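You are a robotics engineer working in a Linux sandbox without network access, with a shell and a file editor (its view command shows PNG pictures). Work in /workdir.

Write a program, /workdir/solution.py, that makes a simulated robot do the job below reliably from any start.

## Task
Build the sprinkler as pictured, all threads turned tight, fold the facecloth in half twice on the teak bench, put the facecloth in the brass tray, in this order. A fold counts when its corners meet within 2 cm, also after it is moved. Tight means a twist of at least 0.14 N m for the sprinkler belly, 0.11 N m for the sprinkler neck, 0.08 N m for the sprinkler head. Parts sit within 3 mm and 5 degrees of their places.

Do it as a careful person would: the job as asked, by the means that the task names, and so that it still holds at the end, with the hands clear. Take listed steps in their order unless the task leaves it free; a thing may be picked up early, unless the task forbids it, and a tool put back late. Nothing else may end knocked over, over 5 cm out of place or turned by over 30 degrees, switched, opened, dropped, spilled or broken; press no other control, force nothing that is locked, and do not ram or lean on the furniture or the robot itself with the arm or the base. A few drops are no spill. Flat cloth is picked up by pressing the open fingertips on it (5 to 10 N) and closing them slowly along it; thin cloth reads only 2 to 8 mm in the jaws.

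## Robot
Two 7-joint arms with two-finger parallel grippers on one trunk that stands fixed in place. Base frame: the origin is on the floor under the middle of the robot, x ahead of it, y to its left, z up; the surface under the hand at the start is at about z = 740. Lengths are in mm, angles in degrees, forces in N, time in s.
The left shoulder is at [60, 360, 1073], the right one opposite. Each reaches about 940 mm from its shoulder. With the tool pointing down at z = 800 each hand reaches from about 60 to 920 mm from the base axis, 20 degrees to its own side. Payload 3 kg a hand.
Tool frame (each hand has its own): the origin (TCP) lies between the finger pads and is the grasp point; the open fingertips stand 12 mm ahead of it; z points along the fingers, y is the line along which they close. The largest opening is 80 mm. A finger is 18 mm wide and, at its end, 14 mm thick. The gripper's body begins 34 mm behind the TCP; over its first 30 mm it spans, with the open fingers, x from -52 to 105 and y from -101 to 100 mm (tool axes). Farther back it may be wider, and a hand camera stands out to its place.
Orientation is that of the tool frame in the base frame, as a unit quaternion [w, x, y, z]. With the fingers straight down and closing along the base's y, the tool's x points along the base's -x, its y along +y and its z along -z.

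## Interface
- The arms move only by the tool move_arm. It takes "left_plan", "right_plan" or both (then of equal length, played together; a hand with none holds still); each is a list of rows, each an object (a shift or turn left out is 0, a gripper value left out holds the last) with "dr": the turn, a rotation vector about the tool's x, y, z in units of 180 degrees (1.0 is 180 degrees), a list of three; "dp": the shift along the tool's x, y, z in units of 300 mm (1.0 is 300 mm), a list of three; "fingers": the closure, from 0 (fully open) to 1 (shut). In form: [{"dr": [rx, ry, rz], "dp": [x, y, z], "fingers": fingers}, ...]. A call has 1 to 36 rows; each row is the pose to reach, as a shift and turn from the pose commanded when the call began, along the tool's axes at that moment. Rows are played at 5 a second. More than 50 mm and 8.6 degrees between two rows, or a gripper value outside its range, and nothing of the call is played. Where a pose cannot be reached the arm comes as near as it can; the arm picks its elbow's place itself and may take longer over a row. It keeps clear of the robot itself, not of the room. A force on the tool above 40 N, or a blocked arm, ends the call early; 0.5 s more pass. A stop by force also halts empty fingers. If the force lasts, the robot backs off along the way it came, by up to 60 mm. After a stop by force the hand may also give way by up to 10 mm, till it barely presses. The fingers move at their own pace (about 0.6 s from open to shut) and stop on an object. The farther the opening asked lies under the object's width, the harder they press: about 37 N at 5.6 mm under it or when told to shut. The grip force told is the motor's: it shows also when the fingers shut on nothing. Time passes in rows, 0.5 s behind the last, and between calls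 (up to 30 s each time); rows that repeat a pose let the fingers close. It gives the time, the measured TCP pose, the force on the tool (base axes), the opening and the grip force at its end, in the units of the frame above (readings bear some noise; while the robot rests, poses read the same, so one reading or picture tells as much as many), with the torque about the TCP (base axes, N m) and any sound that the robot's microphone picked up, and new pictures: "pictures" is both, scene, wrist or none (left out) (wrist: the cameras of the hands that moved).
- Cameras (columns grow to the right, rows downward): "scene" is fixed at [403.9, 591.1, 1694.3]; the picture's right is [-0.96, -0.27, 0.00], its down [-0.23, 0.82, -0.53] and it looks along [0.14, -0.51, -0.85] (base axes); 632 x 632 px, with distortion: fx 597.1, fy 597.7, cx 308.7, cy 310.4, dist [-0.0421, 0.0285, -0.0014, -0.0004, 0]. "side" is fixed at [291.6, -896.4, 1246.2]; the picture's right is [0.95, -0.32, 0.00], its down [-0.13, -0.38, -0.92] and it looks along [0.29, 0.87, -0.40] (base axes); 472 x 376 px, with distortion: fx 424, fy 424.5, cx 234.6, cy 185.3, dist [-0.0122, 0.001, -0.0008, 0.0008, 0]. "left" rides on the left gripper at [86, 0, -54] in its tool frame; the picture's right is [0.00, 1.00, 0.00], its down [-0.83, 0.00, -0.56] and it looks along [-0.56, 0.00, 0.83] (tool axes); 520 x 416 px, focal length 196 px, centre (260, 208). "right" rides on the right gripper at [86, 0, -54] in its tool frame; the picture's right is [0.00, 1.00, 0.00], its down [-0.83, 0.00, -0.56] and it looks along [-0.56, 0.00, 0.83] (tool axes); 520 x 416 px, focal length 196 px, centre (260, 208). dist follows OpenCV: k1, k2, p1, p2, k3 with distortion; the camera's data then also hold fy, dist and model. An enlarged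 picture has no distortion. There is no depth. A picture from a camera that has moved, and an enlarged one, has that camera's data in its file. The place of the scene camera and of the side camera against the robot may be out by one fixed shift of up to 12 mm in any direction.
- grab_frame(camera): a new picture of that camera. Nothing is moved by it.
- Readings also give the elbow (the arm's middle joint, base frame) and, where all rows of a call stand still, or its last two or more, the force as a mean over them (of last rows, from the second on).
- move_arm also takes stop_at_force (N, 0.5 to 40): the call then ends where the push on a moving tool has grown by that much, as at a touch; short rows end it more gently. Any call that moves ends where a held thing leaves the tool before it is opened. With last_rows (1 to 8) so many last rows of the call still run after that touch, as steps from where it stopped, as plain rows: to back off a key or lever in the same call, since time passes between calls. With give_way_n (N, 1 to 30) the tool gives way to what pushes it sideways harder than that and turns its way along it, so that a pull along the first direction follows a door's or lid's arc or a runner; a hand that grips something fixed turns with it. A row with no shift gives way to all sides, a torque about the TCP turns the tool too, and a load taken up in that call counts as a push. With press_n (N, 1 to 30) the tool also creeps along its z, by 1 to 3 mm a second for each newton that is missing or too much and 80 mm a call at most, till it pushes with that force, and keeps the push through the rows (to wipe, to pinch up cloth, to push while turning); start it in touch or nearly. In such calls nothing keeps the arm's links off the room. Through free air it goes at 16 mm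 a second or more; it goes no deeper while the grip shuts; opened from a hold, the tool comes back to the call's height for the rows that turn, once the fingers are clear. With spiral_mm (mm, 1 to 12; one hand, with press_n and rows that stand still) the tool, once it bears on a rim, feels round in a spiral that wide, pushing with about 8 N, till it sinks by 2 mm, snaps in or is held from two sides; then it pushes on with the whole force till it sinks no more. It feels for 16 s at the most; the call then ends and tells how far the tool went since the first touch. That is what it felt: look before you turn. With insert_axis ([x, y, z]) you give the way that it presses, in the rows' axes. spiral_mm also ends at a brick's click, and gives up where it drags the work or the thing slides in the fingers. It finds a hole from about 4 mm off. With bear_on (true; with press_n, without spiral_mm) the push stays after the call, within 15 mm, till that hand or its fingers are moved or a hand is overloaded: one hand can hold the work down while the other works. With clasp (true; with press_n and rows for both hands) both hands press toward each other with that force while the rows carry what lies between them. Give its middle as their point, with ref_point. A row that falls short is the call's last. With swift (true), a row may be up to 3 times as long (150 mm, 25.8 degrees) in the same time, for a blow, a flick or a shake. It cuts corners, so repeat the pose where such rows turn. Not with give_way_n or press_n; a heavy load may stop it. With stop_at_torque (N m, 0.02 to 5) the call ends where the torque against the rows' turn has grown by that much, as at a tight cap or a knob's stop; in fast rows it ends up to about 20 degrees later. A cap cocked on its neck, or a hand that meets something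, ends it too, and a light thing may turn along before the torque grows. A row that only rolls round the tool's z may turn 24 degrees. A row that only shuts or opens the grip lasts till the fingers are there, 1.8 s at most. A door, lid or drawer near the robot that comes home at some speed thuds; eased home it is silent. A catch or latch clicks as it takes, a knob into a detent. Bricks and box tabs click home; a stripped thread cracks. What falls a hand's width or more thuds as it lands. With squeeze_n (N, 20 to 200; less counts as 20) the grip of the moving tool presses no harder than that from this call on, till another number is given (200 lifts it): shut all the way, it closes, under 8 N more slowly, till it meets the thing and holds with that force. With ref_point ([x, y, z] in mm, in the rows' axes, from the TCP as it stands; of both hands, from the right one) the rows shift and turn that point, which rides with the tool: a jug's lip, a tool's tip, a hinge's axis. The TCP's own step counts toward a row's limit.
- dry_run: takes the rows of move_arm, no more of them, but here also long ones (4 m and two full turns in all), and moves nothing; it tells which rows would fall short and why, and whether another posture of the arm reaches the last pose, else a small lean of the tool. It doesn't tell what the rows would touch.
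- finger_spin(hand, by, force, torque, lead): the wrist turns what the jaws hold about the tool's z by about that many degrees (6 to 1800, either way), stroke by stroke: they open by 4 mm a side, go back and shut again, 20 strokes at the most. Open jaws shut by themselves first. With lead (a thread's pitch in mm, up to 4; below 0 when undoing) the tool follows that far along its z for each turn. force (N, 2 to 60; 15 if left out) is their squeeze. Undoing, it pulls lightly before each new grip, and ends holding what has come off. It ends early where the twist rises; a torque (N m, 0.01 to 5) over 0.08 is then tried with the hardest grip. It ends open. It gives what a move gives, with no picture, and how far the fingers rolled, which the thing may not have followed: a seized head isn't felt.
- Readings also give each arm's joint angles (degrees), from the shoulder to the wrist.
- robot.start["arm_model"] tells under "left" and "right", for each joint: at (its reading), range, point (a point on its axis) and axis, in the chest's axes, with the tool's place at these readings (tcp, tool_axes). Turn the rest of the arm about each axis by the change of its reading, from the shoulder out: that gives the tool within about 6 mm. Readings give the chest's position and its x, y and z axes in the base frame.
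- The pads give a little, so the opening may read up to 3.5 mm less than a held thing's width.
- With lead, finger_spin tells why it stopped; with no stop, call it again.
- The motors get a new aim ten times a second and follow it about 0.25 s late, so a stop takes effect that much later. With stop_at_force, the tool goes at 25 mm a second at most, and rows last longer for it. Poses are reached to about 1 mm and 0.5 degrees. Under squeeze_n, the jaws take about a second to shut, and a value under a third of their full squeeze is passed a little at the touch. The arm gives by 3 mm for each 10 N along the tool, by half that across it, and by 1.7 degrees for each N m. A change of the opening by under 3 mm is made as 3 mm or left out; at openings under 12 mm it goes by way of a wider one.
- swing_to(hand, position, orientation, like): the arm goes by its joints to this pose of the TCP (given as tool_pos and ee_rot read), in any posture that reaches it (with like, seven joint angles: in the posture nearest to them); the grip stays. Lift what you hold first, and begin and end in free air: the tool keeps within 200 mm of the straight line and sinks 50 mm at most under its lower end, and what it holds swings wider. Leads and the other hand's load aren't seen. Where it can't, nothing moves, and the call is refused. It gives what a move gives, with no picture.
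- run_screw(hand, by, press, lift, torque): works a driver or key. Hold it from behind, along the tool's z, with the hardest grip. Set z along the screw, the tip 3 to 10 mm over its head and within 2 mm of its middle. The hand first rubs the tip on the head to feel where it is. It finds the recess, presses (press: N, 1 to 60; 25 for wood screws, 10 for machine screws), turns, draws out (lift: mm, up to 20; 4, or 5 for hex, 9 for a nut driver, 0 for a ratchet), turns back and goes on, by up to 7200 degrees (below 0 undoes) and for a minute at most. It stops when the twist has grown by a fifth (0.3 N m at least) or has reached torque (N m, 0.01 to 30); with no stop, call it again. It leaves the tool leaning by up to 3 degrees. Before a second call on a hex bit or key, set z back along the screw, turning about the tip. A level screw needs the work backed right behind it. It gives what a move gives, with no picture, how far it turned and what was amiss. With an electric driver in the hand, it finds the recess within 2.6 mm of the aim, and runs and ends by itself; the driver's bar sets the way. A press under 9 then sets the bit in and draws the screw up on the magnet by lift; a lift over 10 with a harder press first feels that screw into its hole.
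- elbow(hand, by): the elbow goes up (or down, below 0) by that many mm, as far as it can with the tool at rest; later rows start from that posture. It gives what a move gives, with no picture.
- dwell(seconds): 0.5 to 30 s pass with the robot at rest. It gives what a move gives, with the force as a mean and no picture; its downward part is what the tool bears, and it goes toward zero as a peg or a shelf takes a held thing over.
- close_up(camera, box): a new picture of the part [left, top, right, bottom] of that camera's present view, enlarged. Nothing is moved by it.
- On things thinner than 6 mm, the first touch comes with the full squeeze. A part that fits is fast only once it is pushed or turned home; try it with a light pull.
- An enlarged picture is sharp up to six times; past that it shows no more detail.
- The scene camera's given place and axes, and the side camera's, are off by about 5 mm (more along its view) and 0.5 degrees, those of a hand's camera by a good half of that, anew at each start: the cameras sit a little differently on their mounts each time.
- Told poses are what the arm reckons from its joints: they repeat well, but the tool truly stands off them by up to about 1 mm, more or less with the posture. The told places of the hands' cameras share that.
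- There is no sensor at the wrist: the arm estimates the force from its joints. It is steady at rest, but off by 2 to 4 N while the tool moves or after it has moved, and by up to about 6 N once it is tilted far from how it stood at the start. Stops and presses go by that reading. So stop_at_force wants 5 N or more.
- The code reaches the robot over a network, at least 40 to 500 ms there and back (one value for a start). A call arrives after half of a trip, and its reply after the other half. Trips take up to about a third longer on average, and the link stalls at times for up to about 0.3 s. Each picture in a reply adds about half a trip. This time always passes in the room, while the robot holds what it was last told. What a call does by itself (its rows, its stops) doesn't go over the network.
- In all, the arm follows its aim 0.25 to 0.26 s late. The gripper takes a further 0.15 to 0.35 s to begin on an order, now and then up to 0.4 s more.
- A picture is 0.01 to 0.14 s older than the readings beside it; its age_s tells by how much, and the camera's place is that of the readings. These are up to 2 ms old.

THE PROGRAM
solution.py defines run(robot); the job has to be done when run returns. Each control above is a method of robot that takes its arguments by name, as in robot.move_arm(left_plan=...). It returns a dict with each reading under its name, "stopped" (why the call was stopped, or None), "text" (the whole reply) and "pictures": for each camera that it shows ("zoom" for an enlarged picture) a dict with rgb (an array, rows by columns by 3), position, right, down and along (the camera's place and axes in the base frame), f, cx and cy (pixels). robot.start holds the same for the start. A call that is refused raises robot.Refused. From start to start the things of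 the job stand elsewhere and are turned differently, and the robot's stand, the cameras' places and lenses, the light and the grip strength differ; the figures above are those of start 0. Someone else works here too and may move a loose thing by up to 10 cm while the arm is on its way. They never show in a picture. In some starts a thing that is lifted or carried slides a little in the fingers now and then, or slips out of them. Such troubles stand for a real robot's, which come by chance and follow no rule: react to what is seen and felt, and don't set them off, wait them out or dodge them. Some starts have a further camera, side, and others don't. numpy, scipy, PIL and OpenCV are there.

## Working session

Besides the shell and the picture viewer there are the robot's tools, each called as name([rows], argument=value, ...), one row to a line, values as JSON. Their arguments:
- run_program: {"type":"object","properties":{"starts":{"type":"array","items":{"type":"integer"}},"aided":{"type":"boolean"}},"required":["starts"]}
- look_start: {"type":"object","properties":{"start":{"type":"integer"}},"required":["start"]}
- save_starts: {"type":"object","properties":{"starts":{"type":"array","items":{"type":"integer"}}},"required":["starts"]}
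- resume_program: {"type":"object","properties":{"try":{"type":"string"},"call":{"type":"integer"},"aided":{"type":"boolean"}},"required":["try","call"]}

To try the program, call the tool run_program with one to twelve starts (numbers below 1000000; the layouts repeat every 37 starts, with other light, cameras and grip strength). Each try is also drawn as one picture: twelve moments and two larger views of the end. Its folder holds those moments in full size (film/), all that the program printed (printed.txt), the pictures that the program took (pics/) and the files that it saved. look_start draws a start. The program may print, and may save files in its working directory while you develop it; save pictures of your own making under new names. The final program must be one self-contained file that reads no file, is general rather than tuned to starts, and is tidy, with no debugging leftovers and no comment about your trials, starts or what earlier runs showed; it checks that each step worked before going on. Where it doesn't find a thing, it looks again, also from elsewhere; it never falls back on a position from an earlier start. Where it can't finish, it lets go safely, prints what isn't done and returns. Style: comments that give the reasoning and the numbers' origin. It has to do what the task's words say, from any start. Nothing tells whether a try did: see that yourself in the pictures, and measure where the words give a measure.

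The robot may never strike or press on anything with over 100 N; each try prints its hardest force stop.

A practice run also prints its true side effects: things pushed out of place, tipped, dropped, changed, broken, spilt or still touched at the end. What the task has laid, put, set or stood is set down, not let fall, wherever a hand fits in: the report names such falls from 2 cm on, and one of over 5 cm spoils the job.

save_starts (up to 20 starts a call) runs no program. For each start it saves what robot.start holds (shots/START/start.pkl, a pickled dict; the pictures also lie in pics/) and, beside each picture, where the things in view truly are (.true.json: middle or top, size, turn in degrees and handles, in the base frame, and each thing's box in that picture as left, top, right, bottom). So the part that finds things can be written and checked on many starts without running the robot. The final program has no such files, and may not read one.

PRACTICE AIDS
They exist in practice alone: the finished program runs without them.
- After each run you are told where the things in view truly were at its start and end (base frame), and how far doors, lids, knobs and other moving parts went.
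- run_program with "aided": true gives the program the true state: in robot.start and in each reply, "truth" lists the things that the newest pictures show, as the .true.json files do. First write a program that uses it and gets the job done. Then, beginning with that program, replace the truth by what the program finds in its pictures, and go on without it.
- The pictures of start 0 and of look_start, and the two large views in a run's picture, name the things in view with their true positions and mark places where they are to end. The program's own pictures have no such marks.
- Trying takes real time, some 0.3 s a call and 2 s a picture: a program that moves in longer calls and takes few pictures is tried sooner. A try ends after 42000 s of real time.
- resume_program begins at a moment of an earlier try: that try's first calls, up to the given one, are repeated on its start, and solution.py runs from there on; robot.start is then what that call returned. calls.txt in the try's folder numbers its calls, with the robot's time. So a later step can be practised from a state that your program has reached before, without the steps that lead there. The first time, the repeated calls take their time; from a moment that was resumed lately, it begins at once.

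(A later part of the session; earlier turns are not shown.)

```bash
cd /workdir && cat src/75_fold.py
```

```text
# ---------------------------------------------------------------- folding the facecloth
# Every pinch is made at a corner that lies flat on the bench. Drawn along by one corner, the cloth
# trails the opposite one. Spread between those two and laid down, it shows the other two. Spread
# by a long edge and laid down, it has the other long edge straight; taken up by that, it is laid
# down again and folded back on itself. The right hand alone makes the second fold.
PARK = {hand: pose_at(SHOULDER[hand] + [530, 0, 20]) for hand in HANDS}
STRIP_YAW, TRAIL_YAW = -20.0, -35.0  # slanted, so that the right arm reaches past the left hand
REACH = (350.0, 770.0)  # from shoulder to wrist, with 30 mm to spare at the elbow's two ends
# A pinch: the jaws' opening, how far in from the edge it is made, its tilt and push, and the
# widths that the jaws then read. The inner finger stands on the cloth; the tilt brings the outer
# one down beside it, where it pushes the edges of all layers up. With both fingers on the cloth
# and close together, only the top layer is gathered.
Pinch = namedtuple('Pinch', 'opening inset tilt push least most')
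TOPMOST = Pinch(30, 0, 0, 7, 1.5, 30)
LOOSE = Pinch(50, 21, 3, 8, 3.3, 28)
SINGLE = Pinch(44, 18, 3, 8, 3.3, 9)
DOUBLE = Pinch(50, 22, 7, 10, 6.6, 14)
FOURFOLD = Pinch(80, 36, 9, 10, 15, 28)
FROM_CORNER = 14.0  # along the edge; the 18 mm finger then stands fully on the cloth
CARRY = dict(across=50, down=[(25, 65, 0), (0, 33, 0)])


def leaned(hand, pose, least=0, level=False):
    """The pose, leant toward the shoulder, or away from it, as far as the arm needs to reach it.

    If the fingertips are to stay level with each other, it is leant about their line only.
    """
    away = heading(arm_heading(hand, pose) - pose[3])
    way = np.r_[0, 0, 0, 0, -np.sign(away[0]), 0] if level else np.r_[0, 0, 0, 0, -away[0], away[1]]
    leanings = [pose + lean * way for lean in sorted(range(-20, 26 if level else 32, 2), key=lambda lean: abs(lean - least))]
    stretches = np.array([norm(backed(leaning, WRIST_BACK)[:3] - SHOULDER[hand]) for leaning in leanings])
    return leanings[np.abs(stretches - stretches.clip(*REACH)).argmin()]


def check(condition, otherwise):
    if not condition:
        raise Mishap(otherwise)


class Folder:
    """Folds the facecloth twice between the tray and the bench's right end, and lays it in the tray."""

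    def __init__(self, arms, eyes, room):
        self.arms, self.eyes, self.room = arms, eyes, room
        self.front, self.end = room.layout.front, room.layout.wall - BENCH_LENGTH
        self.calibrated = False
        self.attempt = 0
        self.layered = False  # whether corners may lie on one another, so that a pinch takes both
        self.trailing = None  # the corner that was last seen to trail

    def fold(self):
        """Returns whether the cloth lies folded in the tray. After a mishap it starts afresh."""
        for self.attempt in range(12):
            try:
                self.spread_out()
                self.put_in_tray(self.fold_across(self.fold_lengthwise()))
                return True
            except Mishap as mishap:
                print(f'Facecloth: {mishap}.')
        return False

    def spread_out(self):
        """Gets the cloth from any state to lie with one long edge straight and clear."""
        self.let_go()
        if not self.calibrated:
            self.calibrate()
        self.take_diagonal()
        self.take_long_edge()
        self.lay_out()

    def holds(self, hand):
        return TOPMOST.least < self.arms.width(hand) < TOPMOST.most - 2

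    def go(self, hand, pose, opening=None):
        travel(self.arms, self.room, hand, pose, opening)

    def calibrate(self):
        """Measures how the right camera sits on its hand, with the sprinkler as the mark."""
        stack = self.room.parts['foot']
        spot = at_height(stack.centre + [-60, -260, 0], 1060)
        views = []
        for turn in (-25, 25):
            self.go('right', pose_at(spot, bearing(stack.centre - spot) + turn), WIDE_OPEN)
            views.append(self.eyes.closer('right', stack.envelope(18)))
        mount = np.zeros(6)
        align(views, stack, (0, 0, 0, 0), (12, 8, 6, 4, 3, 2, 1.5, 1, 0.7, 0.7), mount)
        log('  mount right', mount[:3], np.degrees(mount[3:]), edge_support(views, stack))
        if edge_support(views, stack) > SURE:  # else the told place, some 3 mm off, has to do
            self.eyes.mount['right'] = mount
        self.calibrated = True

    def pinch(self, hand, pose, inward, pinch):
        """Presses the open fingertips on the cloth and closes them. Returns whether they hold it.

        `pose` stands on the cloth's edge; `inward` is the bearing from there into the cloth.
        """
        arms, inward = self.arms, heading(inward)
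        side = np.sign(axes_of(pose)[:, 1] @ inward)
        pose = at_height(pose, BENCH + 16) + np.r_[pinch.inset * inward, 0, 0, side * pinch.tilt]
        pose = leaned(hand, pose, level=True)
        # The tray is light: a finger that hooks its rim would drag it away.
        tips = pose[:3] + np.linspace(-1, 1, 9)[:, None] * (pinch.opening / 2 + 14) * inward
        check(np.abs(self.room.layout.tray.outside(tips)).min() > 12, "it lies too near the tray's rim")
        arms.move(hand, at_height(pose, BENCH + 80), opening=pinch.opening)
        arms.feel(hand, at_height(pose, BENCH + 8))
        arms.grip([hand], pinch.opening, press_n=pinch.push)
        pressed = arms.pose(hand)[2] - BENCH
        for _ in range(3):  # a fold that shifts between the jaws ends the call early
            width = min(arms.width(hand), pinch.opening)
            openings = np.r_[np.linspace(width, 0, int(width / 5) + 1), [0] * 4]
            if arms.play({hand: [{'fingers': closure(opening)} for opening in openings]}, press_n=pinch.push):
                break
        log('  pinched', hand, pinch.opening, 'z', pressed, arms.pose(hand)[2] - BENCH, 'w', arms.width(hand), 'lean', pose[4])
        if pinch.least < arms.width(hand) < pinch.most:
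            return True
        self.release([hand], pinch.opening)
        return False

    def release(self, hands, opening):
        """Opens the jaws slowly, and rises slowly till the cloth has slid off the fingers."""
        arms = self.arms
        openings = np.r_[np.arange(max(map(arms.width, hands)) + 6, opening, 7), opening, opening]
        arms.play({hand: [{'fingers': closure(step)} for step in openings] for hand in hands})
        arms.move_all({hand: [shifted(arms.pose(hand), UP * rise) for rise in (35, 110)] for hand in hands}, stride=15)

    def let_go(self):
        """Sets down what the hands hold, and parks the left one."""
        arms = self.arms
        holding = [hand for hand in HANDS if self.holds(hand)]
        if holding:
            arms.glide({hand: [at_height(arms.pose(hand), min(arms.pose(hand)[2], BENCH + 60))] for hand in holding},
                       stride=15)
            self.release(holding, 48)
        for hand, aside in (('right', -60), ('left', 60)):  # up and apart, as far as they get
            pose = shifted(arms.pose(hand), [0, aside * (arms.pose(hand)[2] < 1000), 0])
            arms.glide({hand: [leaned(hand, at_height(pose, max(pose[2], BENCH + 200)))]})
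        self.go('left', PARK['left'], WIDE_OPEN)
        straighten(arms, self.room, 'left')

    def strip_edge(self):
        """Where the open edge of the first fold is to lie: as far left as the tray lets it."""
        start = np.array([max(self.front + 80, 370), 0, 0])  # nearer, the right arm is too bent
        edge = Edge(start, start + heading(STRIP_YAW))
        past = ((self.room.layout.tray.corners() - edge.start) @ edge.axes[1]).max() + 42
        start = edge.start + [0, past / edge.axes[1, 1], 0]
        return Edge(start, start + CLOTH_LONG * edge.axes[0])

    def trail_line(self):
        """The line that the cloth is drawn along: its sides then stay off the tray."""
        start = self.strip_edge().at(0, 45)
        return Edge(start, start + 420 * heading(TRAIL_YAW))

    def corner_near(self, hand, spot, reach, ways):
        square = Oblong(spot, 0, (2 * reach + 80,) * 2)
        chart = Chart(spot - reach - 45, spot + reach + 45, 1.5)
        return find_corner(self.eyes.closer(hand, square.corners()), chart,
                           norm(chart.points(BENCH) - spot) < reach, ways)

    def take_corner(self, hand, corner, yaws):
        """Pinches a corner, closing square to one of its edges. Returns whether it is held.

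        Of the four yaws that do so, each try takes the one nearest to its entry in `yaws`.
        """
        for wished in yaws:
            yaw = wished + (corner.way + 90 - wished) % 90 - 45
            self.arms.move(hand, leaned(hand, pose_at(corner.tip + UP * 100, yaw), level=True), opening=WIDE_OPEN)
            corner = self.corner_near(hand, corner.tip, 30, corner.way + np.arange(-21, 22, 3))
            probe('corner', corner)
            if corner.clear < 0.5:
                return False
            inward, along = sorted(corner.way + np.array([135, 225]), key=lambda way: abs(heading(way) @ heading(yaw)))
            yaw += (inward - yaw) % 180 - 90
            if self.pinch(hand, pose_at(corner.tip + FROM_CORNER * heading(along), yaw), inward, LOOSE):
                return True
        return False

    def find_heap(self):
        """Looks at the cloth from above. Returns the picture, a chart, and on that the cloth and
        the places where the jaws can come down."""
        straighten(self.arms, self.room, 'right')
        aside = heading(137 * self.attempt) * min(15 * self.attempt, 30)
        self.go('right', pose_at(np.array([self.front + 300, self.end + 230, 1100]) + aside, pitch=15), WIDE_OPEN)
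        view = self.eyes.whole('right')
        chart = Chart((self.front - 40, self.end - 150), (self.front + 640, self.end + 720), 1.5)
        points = chart.points(BENCH)
        heap = largest_patch(chart.draw([view], pink_measure, BENCH + 10) > 0.2)
        check(heap.sum() > 3000, 'the cloth was not seen')
        # The jaws must come down within reach, on the bench or in the tray, not astride its rim.
        out = norm(points - at_height(SHOULDER['right'], BENCH))
        level = np.abs(self.room.layout.tray.outside(points)) > 40
        return view, chart, heap, level & (points[..., 0] > self.front + 25) & (290 < out) & (out < 800)

    def pick_up(self):
        """Lifts the cloth by a corner, or else by its top layer alone, so that it falls open."""
        view, chart, heap, level = self.find_heap()
        points = chart.points(BENCH)
        allowed = level & (ndimage.distance_transform_edt(~heap) * chart.step < 45)  # the hem is not pink
        if self.trailing:
            allowed &= norm(points - self.trailing.tip) < 60
        corner = find_corner(view, chart, allowed, range(-180, 180, 6), white=0.5)
        log('  heap', heap.sum(), corner.tip, corner.way, corner.clear, 'layered', self.layered)
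        by_corner = not self.layered and corner.clear > 0.6
        self.trailing, self.layered = None, False
        # With its camera outside the corner, the hand has its body over the least cloth.
        yaw = np.clip(wrap(corner.way + 180 - 45) + 45, -40, 130)
        if by_corner:
            self.go('right', leaned('right', pose_at(corner.tip + UP * 170, yaw)))
        if not (by_corner and self.take_corner('right', corner, (yaw, yaw + 90 * np.sign(45.5 - yaw)))):
            self.take_top_layer(chart, heap, level)
        # Rising over the heap's middle takes the cloth up without dragging it about.
        pose = self.arms.pose('right')
        over = [leaned('right', pose_at(at_height((points[heap].mean(0) + pose[:3]) / 2, z), pose[3]))
                for z in (1000, 1180, 1260)]
        self.arms.move('right', *over, stride=25)

    def take_top_layer(self, chart, heap, level):
        points, depth = chart.points(BENCH), ndimage.distance_transform_edt(heap) * level * chart.step
        # Held off its middle, the cloth hangs with one corner lower than the rest.
        middle, inner = points[heap].mean(0), points[depth >= min(35, 0.8 * depth.max())]
        for k, opening in enumerate((30, 40, 50, 60)):
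            spot = inner[((inner - middle) @ heading(150 + 137 * (self.attempt + k))).argmax()]
            yaw = 70 - 45 * ((self.attempt + k) % 3)
            self.go('right', leaned('right', pose_at(spot + UP * 170, yaw)))
            if self.pinch('right', pose_at(spot, yaw), yaw + 90, TOPMOST._replace(opening=opening)):
                return
        raise Mishap('the pinches missed it')

    def take_diagonal(self):
        """Draws the cloth down with the right hand; the left one takes the corner that trails."""
        arms, line = self.arms, self.trail_line()
        self.pick_up()
        arms.move('right', pose_at(line.at(-130, 0, 520), line.yaw + 180), stride=25, turn=6)
        # The corner hangs some 460 mm down. It touches at a slant and is drawn on, lest it tuck under.
        arms.move('right', *[leaned('right', pose_at(line.at(along, 0, height), line.yaw + 180)) for along, height in (
            (-110, 490), (60, 415), (230, 330), (350, 250), (410, 190))], stride=20)
        check(self.holds('right'), 'it slipped from the hand')
        arms.raise_elbow('right')
        # The left hand comes in low and leaning back, under the right elbow.
        self.go('left', leaned('left', pose_at(line.at(0, -220, 200), line.yaw), 20), WIDE_OPEN)
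        arms.move('left', leaned('left', pose_at(line.at(0, -20, 190), line.yaw), 20))
        corner = self.corner_near('left', line.at(70, 30), 150, line.yaw + 180 + np.arange(-70, 71, 5))
        log('  trailing', (corner.tip - line.start) @ line.axes.T, corner.way - line.yaw - 180, corner.clear)
        probe('trail', line)
        check(corner.clear > 0.5, 'no corner trailed')
        self.trailing = corner
        check(norm((arms.pose('right')[:3] - corner.tip)[:2]) > 270, 'it did not hang by a corner')
        check(self.take_corner('left', corner, (-45, -45, -80)), 'the pinches missed the trailing corner')
        self.trailing = None

    def both(self, edge, span, *stations):
        """Ways for both hands, a span apart along an edge, through (across, height) stations."""
        # Held high, the left hand leans back to keep out of the right forearm's way.
        return {hand: [leaned(hand, pose_at(edge.at((edge.length + side * span) / 2, across, height), edge.yaw + turn),
                              lean * (height > 190)) for across, height in stations]
                for hand, side, turn, lean in (('left', -1, 0, 18), ('right', 1, 180, 0))}

    def span(self):
        return norm((self.arms.pose('left') - self.arms.pose('right'))[:3])

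    def stretch(self, edge, station, widest):
        """Takes the hands to a station, and apart till the cloth pulls. Returns a span just short of that."""
        arms = self.arms
        arms.move_all(self.both(edge, self.span() - 10, station), stride=20)
        taut = not arms.glide(self.both(edge, widest, station), stride=1.5, stop_at_force=6)
        log('  stretched', taut, self.span(), [arms.reply[hand + '_contact_force'] for hand in HANDS], [arms.width(hand) for hand in HANDS])
        probe('stretched', edge)
        check(taut and all(map(self.holds, HANDS)), 'it slipped from a hand')
        return self.span() - 8

    def take_long_edge(self):
        """Lays the cloth down from its diagonal; the right hand changes to the next corner."""
        arms, line = self.arms, self.trail_line()
        span = line.length  # the diagonal less the two pinches; on the bias the cloth stretches easily
        arms.move('left', leaned('left', shifted(arms.pose('left'), UP * 70)), stride=20)
        arms.move_all(self.both(line, span, (-40, 300), (-125, 280)), stride=20)
        probe('stretched', line)
        # The two free corners hang 200 mm under the diagonal, each a third of the way from one end.
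        arms.move_all(self.both(line, span, (-115, 235), (-50, 205), (35, 165), (100, 110), (110, 55)), stride=20)
        check(all(map(self.holds, HANDS)), 'it slipped from a hand')
        self.release(['right'], 48)
        arms.move('right', leaned('right', pose_at(line.at(290, -40, 170), 180)), opening=WIDE_OPEN)
        corner = self.corner_near('right', line.at(300, -75), 90, line.yaw + 80 + np.arange(-35, 36, 5))
        log('  third', (corner.tip - line.start) @ line.axes.T, corner.way - line.yaw - 80, corner.clear)
        probe('third', line)
        check(corner.clear > 0.6 and self.take_corner('right', corner, (165, 165, 120)), 'no third corner could be taken')
        # The fourth corner may lie over this edge. Held steep and slack, the edge sheds it.
        left = arms.pose('left')
        toward = unit((arms.pose('right') - left)[:3] * [1, 1, 0])
        arms.move('right', *[leaned('right', pose_at(left[:3] + out * toward + UP * rise, 170))
                             for out, rise in ((320, 100), (240, 230), (230, 260))], stride=20)
        arms.robot.dwell(seconds=1)
        probe('steep', line)

    def find_tail(self, within):
        """The trailing edge, if it lies straight: a corner that is tucked under makes it shorter."""
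        edge = self.strip_edge()
        near, far = [self.corner_near(hand, edge.at(along + 10, 15), 75, edge.yaw + way + np.arange(-30, 31, 3))
                     for hand, along, way in (('left', 0, 135), ('right', CLOTH_LONG, 45))]
        tail = Edge(near.tip, far.tip)
        log('  tail', (near.tip - edge.start) @ edge.axes.T, (far.tip - edge.start) @ edge.axes.T, tail.length,
            near.way - tail.yaw - 135, far.way - tail.yaw - 45, near.clear, far.clear)
        probe('tail', tail)
        return tail if min(near.clear, far.clear) > 0.6 and abs(tail.length - CLOTH_LONG) < within else None

    def lay_tail(self, span, within):
        """Draws the hanging cloth down to the right till its lower edge lies straight. Returns that."""
        arms, edge = self.arms, self.strip_edge()
        # Set down steeply, the edge would tuck under; the farther it is drawn, the surer a tuck rolls out.
        for sooner in (0, 15, 30, 45):
            arms.move_all(self.both(edge, span, (-25 - sooner, 305), (-25 - sooner, 288)), stride=15)
            arms.move_all(self.both(edge, span, (-sooner, 268), (60, 246), (115, 205), (130, 130)), stride=25)
            check(all(map(self.holds, HANDS)), 'it slipped from a hand')
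            tail = self.find_tail(within)
            if tail:
                return tail
            arms.move_all(self.both(edge, span, (80, 230), (20, 305)), stride=20)
        raise Mishap('its edge did not come to lie straight')

    def lay_out(self):
        """Spreads the long edge between the hands, lays the cloth down and lets go."""
        arms, edge = self.arms, self.strip_edge()
        span = self.stretch(edge, (40, 330), 410)
        check(span > 310, 'the hands did not hold a long edge')
        self.lay_tail(span, 20)
        # Let go this far out, the upper part falls clear of the edge.
        arms.move_all(self.both(edge, span, (195, 100), (200, 55)), stride=20)
        self.release(HANDS, SINGLE.opening)

    def take_tail(self):
        """Pinches both corners of the straight edge. Returns that edge."""
        arms = self.arms
        for _ in range(4):
            arms.move_all(self.both(self.strip_edge(), CLOTH_LONG - 2 * FROM_CORNER, (90, 160)))
            tail = self.find_tail(20)
            check(tail, 'its edge did not come to lie straight')
            arms.move_all(self.both(tail, tail.length - 2 * FROM_CORNER, (0, 100)))
            if self.pinch('left', pose_at(tail.at(FROM_CORNER, 0), tail.yaw), tail.yaw - 90, SINGLE):
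                if self.pinch('right', pose_at(tail.at(tail.length - FROM_CORNER, 0), tail.yaw + 180), tail.yaw - 90, SINGLE):
                    return tail
                self.release(['left'], SINGLE.opening)
        raise Mishap('the pinches missed its corners')

    def fold_lengthwise(self):
        """Takes the cloth up by the straight edge and lays that on the other. Returns the open edge."""
        arms = self.arms
        tail = self.take_tail()
        span = tail.length - 2 * FROM_CORNER - 2
        arms.move_all(self.both(tail, span, (45, 60), (70, 200), (15, 305)), stride=20)
        tail = self.lay_tail(span, 11)
        self.layered = True
        # Let go just over the lower layer, the pinched rim flips out 26 mm beyond the jaws. The
        # upper layer is laid a little toward the robot: in the second fold it has the shorter way.
        aim = Edge(tail.at(-6, 29), tail.at(tail.length - 6, 29))
        arms.move_all(self.both(aim, span, (25, 65), (0, 38), (0, 26)), stride=10)
        self.release(HANDS, SINGLE.opening)
        arms.move('left', pose_at(tail.at(FROM_CORNER, -170, 330), tail.yaw), PARK['left'])
        return self.inspect(tail, 2 * CLOTH_THICK)

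    def inspect(self, edge, height):
        """Looks straight down on the folded cloth. Returns its open edge, if the layers match."""
        width = CLOTH_SHORT / 2
        self.arms.move('right', pose_at(edge.at(edge.length / 2, width / 2, 200), edge.yaw + 90, 15), opening=WIDE_OPEN)
        view = self.eyes.closer('right', edge.at([-40, edge.length + 40], [[-40], [width + 40]]).reshape(-1, 3))
        corners, full = measure_piece(view, edge, width, height)
        log('  piece', corners, full, 'L', corners[[1, 3], 0] - corners[[0, 2], 0], 'W', corners[2:, 1] - corners[:2, 1])
        probe('piece', edge)
        return Edge(edge.at(*corners[0]), edge.at(*corners[1]))

    def fold_across(self, strip):
        """Lays the strip's far end on its near end. Returns the open edge of the pad."""
        arms, across = self.arms, 30
        for _ in range(3):
            yaw = strip.yaw + 90
            arms.move('right', pose_at(strip.at(strip.length - DOUBLE.inset, across, 150), yaw))
            if self.pinch('right', pose_at(strip.at(strip.length, across), yaw), strip.yaw + 180, DOUBLE):
                break
            strip = self.inspect(strip, 2 * CLOTH_THICK)
        else:
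            raise Mishap('the pinch missed a layer')
        # The end goes over in an arch, a little lower than would pull at the fold.
        arms.move('right', pose_at(strip.at(strip.length - 55, across, 60), yaw),
                  pose_at(strip.at(strip.length / 2, across, 150), yaw), stride=12)
        # The pinch has drawn the whole strip along a little, so its near corner is found anew.
        near = self.corner_near('right', strip.at(20, -5), 30, strip.yaw + 135 + np.arange(-9, 10, 3))
        log('  near', (near.tip - strip.start) @ strip.axes.T, near.clear)
        check(near.clear > 0.6, 'its near corner was not seen')
        pad = Edge(near.tip, near.tip + CLOTH_LONG / 2 * strip.axes[0])
        probe('arch', pad)
        land, aside = 50, across + 7
        arms.move('right', pose_at(pad.at(land + 30, aside, 75), yaw), pose_at(pad.at(land, aside, 36), yaw), stride=12)
        self.release(['right'], DOUBLE.opening)
        return self.inspect(pad, 4 * CLOTH_THICK)

    def put_in_tray(self, pad):
        """Takes the pad by its open end, which keeps the corners together, and lays it in the tray."""
        arms, layout = self.arms, self.room.layout
        straighten(arms, self.room, 'right')
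        self.go('right', pose_at(at_height(layout.tray.centre, 1060) + [0, -80, 0], 70))
        layout.tray = find_tray([self.eyes.whole('right')])
        start = layout.tray.centre + np.array([-pad.length, CLOTH_SHORT / 2]) / 2 @ layout.tray.axes
        self.carry(pad, Edge(start, start + pad.length * layout.tray.axes[0]), TRAY_FLOOR - BENCH)

    def carry(self, pad, place, floor):
        arms, across = self.arms, CARRY['across']
        self.go('right', pose_at(pad.at(pad.length / 2, across, 200), pad.yaw + 90))
        for _ in range(3):
            pad = self.inspect(pad, 4 * CLOTH_THICK)
            if self.pinch('right', pose_at(pad.at(0, across), pad.yaw + 90), pad.yaw, FOURFOLD):
                break
        else:
            raise Mishap('the pinch missed a layer')
        hang = CLOTH_LONG / 2 - FOURFOLD.inset - FOURFOLD.opening / 2 + 35
        arms.move('right', *[pose_at(pad.at(along, across, height), pad.yaw + 90)
                             for along, height in ((FOURFOLD.inset + 15, 70), (FOURFOLD.inset + hang - 50, hang + 60))], stride=12)
        probe('lifted', pad)
        end = CLOTH_LONG / 2
        inset = end - hang + 15
        arms.move('right', *[pose_at(place.at(along, across, height), place.yaw + 90) for along, height in (
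            (end + 10, hang + 60), (end + 10, hang + 15), (end - 50, hang - 25))], stride=20)
        arms.move('right', *[pose_at(place.at(inset + along, across, floor + height), place.yaw + 90, 0, roll)
                             for along, height, roll in CARRY['down']], stride=12)
        probe('down', place)
        self.release(['right'], FOURFOLD.opening)
        return self.inspect(Edge(place.start, place.at(end, 0)), floor + 4 * CLOTH_THICK)
```

```bash
cd /workdir && cat dev.py ef.py e11.py; cat src/70_cloth.py
```

```text
# ---- dev hooks
import builtins, pickle, time
SPY=None
def fmt(a):
    if isinstance(a,Part):
        t=SPY.truth.get(a.shape.name) if SPY else None
        e=' err%s/%d'%(fmt(a.at(SH0[a.shape.name].height/2)-t['centre']),t['tilt']) if t else ''
        return '%s%s t%.0f az%.0f%s'%(a.shape.name,fmt(a.centre.round()),a.tilt,bearing(a.axis),e)
    if isinstance(a,(np.ndarray,list,tuple)): return '['+' '.join(fmt(x) for x in a)+']'
    if isinstance(a,(float,np.floating)): return ('%.2f'%a if abs(a)<1 else '%.1f'%a).rstrip('0').rstrip('.')
    return str(a)
SH0={s.name:s for s in (FOOT,BELLY,THIMBLE,NECK,COLLAR,HEAD)}
def log(*a):
    with open('log.txt','a') as f: builtins.print('%4.0f'%(SPY.t if SPY else 0),'#%d'%(SPY.n if SPY else 0),*map(fmt,a),file=f)
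def print(*a):
    log('PRINT',*a); builtins.print(*a)
def extra(r):
    std=('time_s','left_','right_','chest','left joints','right joints','stops so far','head pan','hardest press')
    return [l[:200] for l in r['text'].split('\n') if not l.startswith(std)]
class Spy:
    def __init__(s,robot):
        global SPY; SPY=s
        s.robot=robot; s.start=robot.start; s.Refused=robot.Refused; s.truth={}; s.shots=[]; s.moves=[]; s.tag=''; s.t=0; s.n=0; s.w=80; s.note(robot.start)
    def note(s,r):
        s.t=r.get('time_s') or s.t; s.w={h:r.get(h+'_grip_width') for h in HANDS} if r.get('left_grip_width') is not None else s.w
        for t in r.get('truth') or []: s.truth[t['name'].split()[-1] if t['name']!='towel tray' else 'towel']=t
    def __getattr__(s,name):
        f=getattr(s.robot,name)
        def call(**kw):
            r=f(**kw); s.note(r); s.n+=1
            if name in('grab_frame','close_up'):
                for p in r['pictures'].values():
                    s.shots.append((s.n,{k:v for k,v in p.items() if k!='rgb'},dict(s.truth),s.w.get(kw['camera'],80)))
            elif name!='dry_run':
                s.moves.append((s.n,name,kw,{k:v for k,v in r.items() if k not in('pictures','truth')}))
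                e=[x for x in extra(r) if 'changed by as much' not in x and x.strip()]
                if e: log('   !',e)
            return r
        return call
    def dump(s): pickle.dump(s.shots,open('shots.pkl','wb')); pickle.dump(({k:v for k,v in s.start.items() if k!='pictures'},s.moves),open('moves.pkl','wb'))
def guarded(f):
    def run(robot):
        R=Spy(robot)
        try: f(R)
        except Exception:
            import traceback; log(traceback.format_exc())
        finally: R.dump()
    return run
def true_room(A,T):
    L=Layout.__new__(Layout); b=T['board']; t=T['tray']; l=T['leaflet']; B=T['bench']['top']
    L.board=Oblong(b['centre'],b['yaw']+90,BOARD_SIZE); L.tray=Oblong(t['centre'],t['yaw']+90,TRAY_SIZE)
    L.leaflet=Oblong(np.array(l['centre'])-83*heading(l['yaw']+90),l['yaw']+90,(30,420)); L.front=B[0]-399; L.wall=B[1]+650
    room=Room(L,A.chain); room.parts['foot']=stack_at(np.array(T['foot']['centre']),5)
    return room
def true_corners(tag='',camera='scene'):
    SPY.truth.pop('facecloth',None)
    for c in (camera,'right','left'):
        SPY.grab_frame(camera=c)
        if 'facecloth' in SPY.truth: break
    t=SPY.truth['facecloth']; C=np.array(t['own_corners'],float)
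    if tag: log(tag,C.round(),'open',t['lies_open'],'top',t['top_z'])
    return C
HEAPS=np.array([[704,-246,515,-354],[684,-247,483,-332],[725,-187,582,-333],[737,-280,624,-464],[649,-425,464,-555],[651,-269,481,-411],[630,-316,434,-398],[771,-332,567,-401],[662,-291,469,-396],[814,-305,614,-367],[679,-233,563,-405],[587,-252,380,-331],[612,-318,495,-483],[701,-219,527,-353],[646,-187,477,-335],[635,-211,490,-341],[603,-316,468,-459],[609,-222,429,-343],[666,-256,469,-328],[687,-291,504,-419],[729,-224,544,-341],[755,-194,563,-284],[718,-334,538,-450],[616,-169,452,-315],[733,-302,622,-501],[670,-261,484,-370],[592,-218,425,-359],[631,-246,483,-403],[731,-375,546,-491],[688,-211,517,-330],[621,-198,430,-288],[665,-201,556,-398],[627,-328,454,-451],[684,-203,540,-345],[735,-326,571,-472],[774,-217,584,-333],[764,-239,589,-365]])
def layout_index(C): return int(norm(HEAPS-np.r_[C[1][:2],C[3][:2]]).argmin())
def probe(tag,o):
    if tag in('tail','piece','corner','trail','third') and 'facecloth' in SPY.truth: C=np.array(SPY.truth['facecloth']['own_corners'],float)
    else:
        try: C=true_corners('','scene' if tag in('stretched','steep') else 'right')
        except KeyError: return
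    if tag=='corner': k=norm(C-o.tip).argmin(); log('   corner',o.tip[:2],o.way,o.clear,'T',k,(C[k]-o.tip).round()); return
    d=spatial.distance.squareform(spatial.distance.pdist(C[:,:2])); t=SPY.truth['facecloth']
    log('   T',tag,((C-o.start)@o.axes.T).round(),'max',d.max().round(),'open',t['lies_open'],'top',t['top_z']-BENCH)
def dev_folder(R):
    A=Arms(R); E=Eyes(A); T=dict(R.truth)
    if 'leaflet' not in T: T['leaflet']=dict(centre=[T['board']['centre'][0]+400,T['board']['centre'][1],0],yaw=-90)
    room=true_room(A,T); foot=room.parts['foot']=stack_at(np.array(T['foot']['centre']),0)
    views=[]; spot=at_height(foot.centre+[-60,150,0],1040); b=bearing(foot.centre-spot)
    for d in (-25,25):
        A.move('left',pose_at(spot,b+d)); views.append(E.closer('left',foot.envelope(18)))
    m=np.zeros(6); align(views,foot,(0,0,0,0),(12,8,6,4,3,2,1.5,1,0.7,0.7),m); E.mount['left']=m
    return Folder(A,E,room)
def attempts(F,n,rest=lambda F:F.put_in_tray(F.fold_across(F.fold_lengthwise()))):
    for F.attempt in range(n):
        try: F.spread_out(); rest(F); return True
        except Mishap as m: print('Facecloth:',m)
@guarded
def run(R):
    F=dev_folder(R); attempts(F,3,lambda F:F.fold_lengthwise())


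# ---------------------------------------------------------------- the facecloth in pictures
CLOTH_LONG, CLOTH_SHORT, CLOTH_THICK = 397.0, 280.0, 5.0  # measured from pictures
HEM_HUE = np.array([-0.22, 0.33])

Corner = namedtuple('Corner', 'tip way clear')  # `way` is the bearing that the tip points along


def cloth_measure(view):
    """Above 0 on the cloth, pink or white; below 0 on teak, brass, the floor and the green table."""
    red, blue = tint(view).transpose(2, 0, 1)
    return np.clip(np.minimum(blue - 0.22 - 0.55 * np.maximum(red + 0.1, 0), red + 0.36) / 0.08, -1, 1)


def pink_measure(view):
    """Above 0 on the pink alone, even against the red floor; 0 where glare leaves no hue."""
    red, blue = view.hue.transpose(2, 0, 1)
    pink = np.clip(np.minimum(red + blue - 0.28, 2 * blue + 0.25) / 0.12, -1, 1)
    return np.where(view.rgb[..., 0] > 250, np.maximum(pink, 0), pink)


def largest_patch(mask):
    labels = ndimage.label(ndimage.binary_opening(mask, iterations=2))[0]
    return labels == np.bincount(labels.ravel(), minlength=2)[1:].argmax() + 1


def wedge(first, last, size):
    """Weights, on a grid of 1.5 mm, just inside and just outside the angle between two bearings."""
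    near = Chart([-45] * 2, [46] * 2, 1.5).points(0.0)
    outside = (near @ np.transpose([heading(first - 90), heading(last + 90)])).max(-1)
    weight = np.abs(outside) * np.exp(-0.5 * ((outside / 3.5) ** 2 + (norm(near) / size) ** 2))
    return [np.float32(part / part.sum()) for part in (weight * (outside < 0), weight * (outside > 0))]


def find_corner(view, chart, allowed, ways, white=0.0):
    """The clearest right angle in the outline of cloth that lies flat on the bench.

    `white` is the weight given to a white hem in the corner: a fold can look like a corner too.
    """
    level = BENCH + CLOTH_THICK / 2
    drawn = chart.draw([view], cloth_measure, level)
    hem = chart.draw([view], lambda view: likeness(tint(view), HEM_HUE), level)
    corners = []
    for way in ways:
        inner, outer = wedge(way + 135, way + 225, 22)
        clear = cv2.filter2D(drawn, -1, (inner - outer) / 2)
        score = allowed * (clear + white * cv2.filter2D(hem, -1, inner)) / (1 + white / 2)
        i, j = np.unravel_index(score.argmax(), score.shape)
        corners.append(Corner(np.array([chart.x[i], chart.y[j], BENCH]), way, score[i, j]))
    return max(corners, key=lambda corner: corner.clear)


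class Edge:
    """A straight edge on the bench, with axes along it, across it to its right, and up."""

    def __init__(self, start, end):
        self.start, self.length = at_height(start, BENCH), norm((end - start)[:2])
        self.yaw = bearing(end - start)
        self.axes = np.array([heading(self.yaw), heading(self.yaw - 90), UP])

    def at(self, along, across, height=0.0):
        return self.start + np.stack(np.broadcast_arrays(along, across, height), -1) @ self.axes


def measure_piece(view, edge, width, height):
    """The four corners of the folded cloth that lies along an edge, and how well it fills them.

    The corners come as (along, across): both on the edge's own side, then both on the other.
    """
    along, across = np.mgrid[-50:edge.length + 50:1.0, -50:width + 50:1.0]
    pixels = view.project(edge.at(along, across, height))
    cloth = largest_patch(sample(np.float32(cloth_measure(view)), pixels) * view.shows(pixels) > 0)
    if cloth.sum() < edge.length * width / 2:
        raise Mishap('the cloth was not where it had been laid')
    cells = np.c_[along[cloth], across[cloth]]
    corners = []
    for way in np.array([(-1, -1), (1, -1), (-1, 1), (1, 1)]):
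        # Each corner is where the two edges near it meet; its very tip may be round.
        outward = cells * way
        near = outward[(outward > outward[outward.sum(1).argmax()] - 45).all(1)]
        corners.append(np.percentile(near, 99, axis=0) * way)
    corners = np.array(corners)
    return corners, len(cells) / cv2.contourArea(np.float32(corners[[0, 1, 3, 2]]))
```

```bash
cd /workdir && cat src/00_head.py src/10_arms.py src/50_room.py
```

```text
"""Builds the sprinkler, folds the facecloth twice and lays it in the brass tray.

Lengths are in mm, angles in degrees, forces in N, all in the robot's base frame.
"""
import copy
import itertools
from collections import namedtuple

import cv2
import numpy as np
from scipy import ndimage, optimize, spatial
from scipy.spatial.transform import Rotation

BENCH = 740.0  # height of the bench top, as the task gives it
UP = np.array([0.0, 0.0, 1.0])


class Mishap(Exception):
    """A step did not turn out as planned; the caller looks again and has another go."""


# ---------------------------------------------------------------- geometry
# A pose is [x, y, z, yaw, pitch, roll]. With all angles 0 the fingers point down, close along
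# the base's y, and the hand's camera is on the robot's side. Yaw is the hand's heading; it is
# never wrapped, so that it also tells how far the wrist is wound. A positive pitch leans the
# hand's body toward its heading and raises the camera.
FINGERS_DOWN = np.diag([-1.0, 1.0, -1.0])


def pose_at(point, yaw=0.0, pitch=0.0, roll=0.0):
    return np.array([*point, yaw, pitch, roll], float)


def axes_of(pose):
    """The tool's x, y and z as columns; also for an array of poses."""
    return Rotation.from_euler('ZYX', pose[..., 3:], degrees=True).as_matrix() @ FINGERS_DOWN


def shifted(pose, shift):
    return pose + np.r_[shift, 0.0, 0.0, 0.0]


def backed(pose, distance):
    """The pose drawn back along its own fingers."""
    return shifted(pose, -distance * axes_of(pose)[:, 2])


def at_height(thing, z):
    """A point or a pose, brought to another height."""
    return np.r_[thing[:2], z, thing[3:]]


def norm(v):
    return np.linalg.norm(v, axis=-1)


def unit(v):
    return v / np.maximum(norm(v), 1e-9)[..., None]


def heading(degrees):
    angle = np.radians(degrees)
    return np.stack([np.cos(angle), np.sin(angle), 0 * angle], -1)


def bearing(v):
    return np.degrees(np.arctan2(v[1], v[0]))


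def wrap(degrees):
    return (degrees + 180) % 360 - 180


def steps_through(ways, stride=40.0, turn=8.0):
    """Cuts the legs between waypoints into even steps. Each waypoint has one pose a hand."""
    steps = []
    for a, b in zip(ways, ways[1:]):
        d = np.atleast_2d(b - a)
        count = int(np.ceil(max(norm(d[:, :3]).max() / stride,
                                (norm(d[:, 3:5]) + np.abs(d[:, 5])).max() / turn, 1)))
        steps += [a + (b - a) * k / count for k in range(1, count + 1)]
    return np.array(steps)


# ---------------------------------------------------------------- the arms
HANDS = ('left', 'right')
WIDE_OPEN = 80.0
GIVE = 0.3  # mm that the arm gives along the tool for each newton, as the task gives it


def closure(opening):
    return float(np.clip(1 - opening / WIDE_OPEN, 0, 1))


class Arms:
    """Moves the hands by poses in the base frame and keeps the newest readings."""

    def __init__(self, robot):
        self.robot = robot
        self.reply = robot.start
        self.yaw_near = dict.fromkeys(HANDS, 0.0)
        self.chain = {hand: Chain(robot.start, hand) for hand in HANDS}

    def pose(self, hand):
        w, x, y, z = self.reply[hand + '_ee_rot']
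        turn = Rotation.from_quat([x, y, z, w]) * Rotation.from_matrix(FINGERS_DOWN)
        yaw, pitch, roll = turn.as_euler('ZYX', degrees=True)
        yaw = self.yaw_near[hand] + wrap(yaw - self.yaw_near[hand])
        return pose_at(self.reply[hand + '_tool_pos'], yaw, pitch, roll)

    def joints(self, hand):
        return np.array(self.reply[hand + '_joint angles'], float)

    def width(self, hand):
        return self.reply[hand + '_grip_width']

    def push(self, hand):
        """How hard the tool presses along its fingers."""
        return -axes_of(self.pose(hand))[:, 2] @ self.reply[hand + '_contact_force']

    def rows(self, hand, poses, opening=None):
        """Poses as rows of move_arm, which count from the present pose along the tool's axes."""
        now = self.pose(hand)
        axes = axes_of(now)
        shifts = (poses[:, :3] - now[:3]) @ axes / 300
        turns = Rotation.from_matrix(axes.T @ axes_of(poses)).as_rotvec() / np.pi
        for before, turn in zip(turns, turns[1:]):
            if norm(turn - before) > 1:  # past half a turn a rotation vector flips over
                turn -= 2 * unit(turn)
        grip = {} if opening is None else {'fingers': closure(opening)}
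        return [{'dp': p.tolist(), 'dr': r.tolist(), **grip} for p, r in zip(shifts, turns)]

    def play(self, plans, **options):
        """One call of move_arm. Returns whether it ran to its end."""
        self.reply = self.robot.move_arm(**{hand + '_plan': rows for hand, rows in plans.items()},
                                         **options)
        return not self.reply['stopped']

    def glide(self, ways, opening=None, stride=40.0, turn=8.0, **options):
        """Takes one hand or both through their waypoints. Returns whether they got there."""
        hands = list(ways)
        points = np.array([[self.pose(hand), *ways[hand]] for hand in hands]).swapaxes(0, 1)
        steps = steps_through(points, stride, turn)
        for first in range(0, len(steps), 36):
            part = steps[first:first + 36]
            plans = {hand: self.rows(hand, part[:, k], opening) for k, hand in enumerate(hands)}
            self.yaw_near.update({hand: part[len(part) // 2, k, 3] for k, hand in enumerate(hands)})
            if not self.play(plans, **options):
                return False
            # A row out of reach ends the call without a stop being told.
            miss = np.array([self.pose(hand) for hand in hands]) - part[-1]
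            if norm(miss[:, :3]).max() > 12 or np.abs(miss[:, 4]).max() > 4:
                return False
        return True

    def move_all(self, ways, **options):
        if not self.glide(ways, **options):
            raise Mishap(self.reply['stopped'] or 'a pose was out of reach')

    def move(self, hand, *ways, **options):
        self.move_all({hand: ways}, **options)

    def settle(self, hand, pose):
        """Moves, then makes up for what the arm fell short by."""
        self.move(hand, pose)
        if norm((self.pose(hand) - pose)[:3]) > 0.3:
            self.move(hand, pose)

    def feel(self, hand, *ways, stride=5.0):
        """Moves slowly and stops at a touch. Returns whether something was touched."""
        # The force reads up to 4 N off in motion, so 6 N is the lightest sure touch.
        return not self.glide({hand: ways}, stride=stride, stop_at_force=6)

    def grip(self, hands, opening, **options):
        self.play({hand: [{'fingers': closure(opening)}] * 3 for hand in hands}, **options)

    def advance(self, hand, distance):
        """Shifts the tool along its fingers, or back for a distance below 0."""
        count = int(abs(distance) // 30) + 1
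        return self.play({hand: [{'dp': [0, 0, distance * k / count / 300]}
                                 for k in range(1, count + 1)]})

    def roll(self, hand, angle, pace=22.0, **options):
        """Turns a hand that points down about its fingers; above 0 is clockwise from above."""
        count = int(np.ceil(abs(angle) / pace))
        self.yaw_near[hand] = self.pose(hand)[3] - angle / 2
        return self.play({hand: [{'dr': [0, 0, angle * k / count / 180]}
                                 for k in range(1, count + 1)]}, **options)

    def ease(self, hand):
        """Takes back the push that a pressing call leaves on."""
        self.advance(hand, -GIVE * max(self.push(hand) - 1, 0))

    def raise_elbow(self, hand):
        """Move by move the elbow drifts to one side; this brings it back over the arm."""
        points = self.chain[hand].forward(self.joints(hand))[0]
        if abs((points[3] - points[0]) @ unit(np.cross(points[4] - points[0], UP))) > 60:
            self.reply = self.robot.elbow(hand=hand, by=100)

    def unwind(self, hand):
        """Takes the posture that the arm had at the start; the hand stays where it is."""
        self.raise_elbow(hand)
        self.reply = self.robot.swing_to(
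            hand=hand, position=self.reply[hand + '_tool_pos'],
            orientation=self.reply[hand + '_ee_rot'], like=self.chain[hand].told.tolist())

    def reaches(self, hand, *ways):
        """Whether the arm could follow these waypoints from its present posture."""
        steps = steps_through([self.pose(hand), *ways], stride=400, turn=45)
        reply = self.robot.dry_run(**{hand + '_plan': self.rows(hand, steps[:36])})
        return 'short' not in reply['text']


# ---------------------------------------------------------------- keeping clear
SHOULDER = {'left': np.array([60.0, 360.0, 1073.0]), 'right': np.array([60.0, -360.0, 1073.0])}
WRIST_BACK = 207.0  # from the TCP to the wrist's joint, by the arm's model
WOUND_UP, UNWOUND = 95.0, -150.0  # yaws, counted from the arm's heading, short of joint 7's ends


def arm_heading(hand, point):
    return bearing(point[:3] - SHOULDER[hand])


def in_reach(hand, pose):
    """A quick rule, drawn from dry runs, for the poses that an arm takes without changing posture."""
    wrist = backed(pose, WRIST_BACK)[:3]
    return (290 < norm(wrist - SHOULDER[hand]) < 725
            and UNWOUND - 8 < pose[3] - arm_heading(hand, wrist) < WOUND_UP + 8)


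def block_gap(pose, opening, points):
    """The least distance from the hand to these points."""
    blocks = hand_blocks(opening)
    local = ((points - pose[:3]) @ axes_of(pose))[:, None]
    local = local[norm(local[:, 0] - [0, 0, -50]) < 165]
    return norm(np.maximum(np.maximum(blocks[:, 0] - local, local - blocks[:, 1]), 0)).min(initial=40)


def block_corners(pose, opening):
    blocks = hand_blocks(opening)
    corners = blocks[:, list(itertools.product((0, 1), repeat=3)), [0, 1, 2]].reshape(-1, 3)
    return pose[:3] + corners @ axes_of(pose).T


Stance = namedtuple('Stance', 'hand pose joints')
Route = namedtuple('Route', 'ways end')


def stance(arms, hand):
    return Stance(hand, arms.pose(hand), arms.joints(hand))


class Room:
    """The things on the bench, for the hands and the arms to keep clear of."""

    def __init__(self, layout, chains):
        self.layout, self.chains = layout, chains
        self.solids = layout.solids()
        self.parts = {}  # by name; the foot stands for all that is built on it

    def others(self, name):
        return [part for key, part in self.parts.items() if key != name]

    def obstacles(self, but=None):
        return np.vstack([self.solids] + [part.surface() for part in self.others(but)])

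    def ball_gap(self, centres, radii, points):
        """The least distance from these balls to the points, the wall and the ground."""
        gaps = [spatial.distance.cdist(centres, points).min(1), self.layout.wall - centres[:, 1],
                centres[:, 2] - self.layout.floor(centres)]
        return (np.min(gaps, axis=0) - radii).min()

    def gap(self, pose, opening, points, load=None):
        """The hand's least distance to the points and the wall; below 0 if it is too low."""
        corners = block_corners(pose, opening)
        if (corners[:, 2] < self.layout.floor(corners) + 1).any():
            return -1.0
        gaps = [block_gap(pose, opening, points), self.layout.wall - 10 - corners[:, 1].max()]
        if load:
            gaps.append(self.ball_gap(load.centre[None], load.shape.reach, points))
        return min(gaps)

    def lets_in(self, hand, pose, opening, points, margin):
        """Whether the hand can come to this pose both from above and along its fingers."""
        way = [pose, *(backed(pose, d) for d in (20, 45, 70)),
               *(shifted(start, UP * d) for start in (pose, backed(pose, 60)) for d in (30, 70, 120))]
        return all(in_reach(hand, stage) for stage in way[:4]) and all(
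            self.gap(stage, opening, points) >= margin for stage in way)

    def trace(self, start, ways, points):
        """The stance after these waypoints, if the joints get there and the links stay clear."""
        chain = self.chains[start.hand]
        postures = chain.track(start.joints, steps_through([start.pose, *ways], turn=12))
        # An arm that is nearer than 15 mm to something already may at least move away.
        margin = min(15, self.ball_gap(*chain.balls(start.joints), points) - 3)
        if postures and all(self.ball_gap(*chain.balls(q), points) > margin for q in postures[::-1]):
            return Stance(start.hand, ways[-1], postures[-1])
        return None

    def route(self, start, goal, opening, load=None):
        """The lowest way up, across and down to a pose that is clear, or None."""
        points = self.obstacles(load and load.shape.name)

        def crossings():
            for z in start.pose[2] + np.arange(0, 330, 30):
                first, last = at_height(start.pose, z), at_height(goal, max(z, goal[2]))
                upright = [np.r_[pose[:4], 0, 0] for pose in (first, last)]
                for ways in ([first, last], [first, *upright, last]):
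                    if all(self.gap(pose, opening, points, load and load.carried(start.pose, pose)) > 18
                           for pose in steps_through(ways, stride=25, turn=12)):
                        yield ways

        for ways in itertools.islice(crossings(), 5):
            end = self.trace(start, [*ways, goal], points)
            if end:
                return Route(ways, end)
        return None


def straighten(arms, room, hand):
    """Move by move the shoulder's joints wind up against each other; this undoes it in time."""
    if np.abs(arms.joints(hand)[[0, 2]]).max() > 50:
        # Here the upper arm stands upright, so those joints turn back without moving the hand.
        travel(arms, room, hand, pose_at(SHOULDER[hand] + [530, 0, 20]))
        arms.unwind(hand)
        log('  unwound', arms.joints(hand), arms.pose(hand))


LOOSE_TOP = BOARD_TOP + NECK.height + 30  # under this the TCP may meet a thing that was moved


def travel(arms, room, hand, goal, opening=None, load=None):
    """Takes the hand up, across and down to a pose."""
    widest = max(arms.width(hand), opening or 0)
    route = room.route(stance(arms, hand), goal, widest, load)
    if not route:
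        arms.raise_elbow(hand)
        route = room.route(stance(arms, hand), goal, widest, load)
    if not route:
        raise Mishap('there was no clear way')
    first, *ways = route.ways
    if first[2] > arms.pose(hand)[2] + 1:
        arms.move(hand, first)
    arms.move(hand, *ways, at_height(goal, np.clip(LOOSE_TOP, goal[2], ways[-1][2])), opening=opening)
    if arms.pose(hand)[2] > goal[2] + 2 and arms.feel(hand, goal):
        raise Mishap('something was in the way')
```

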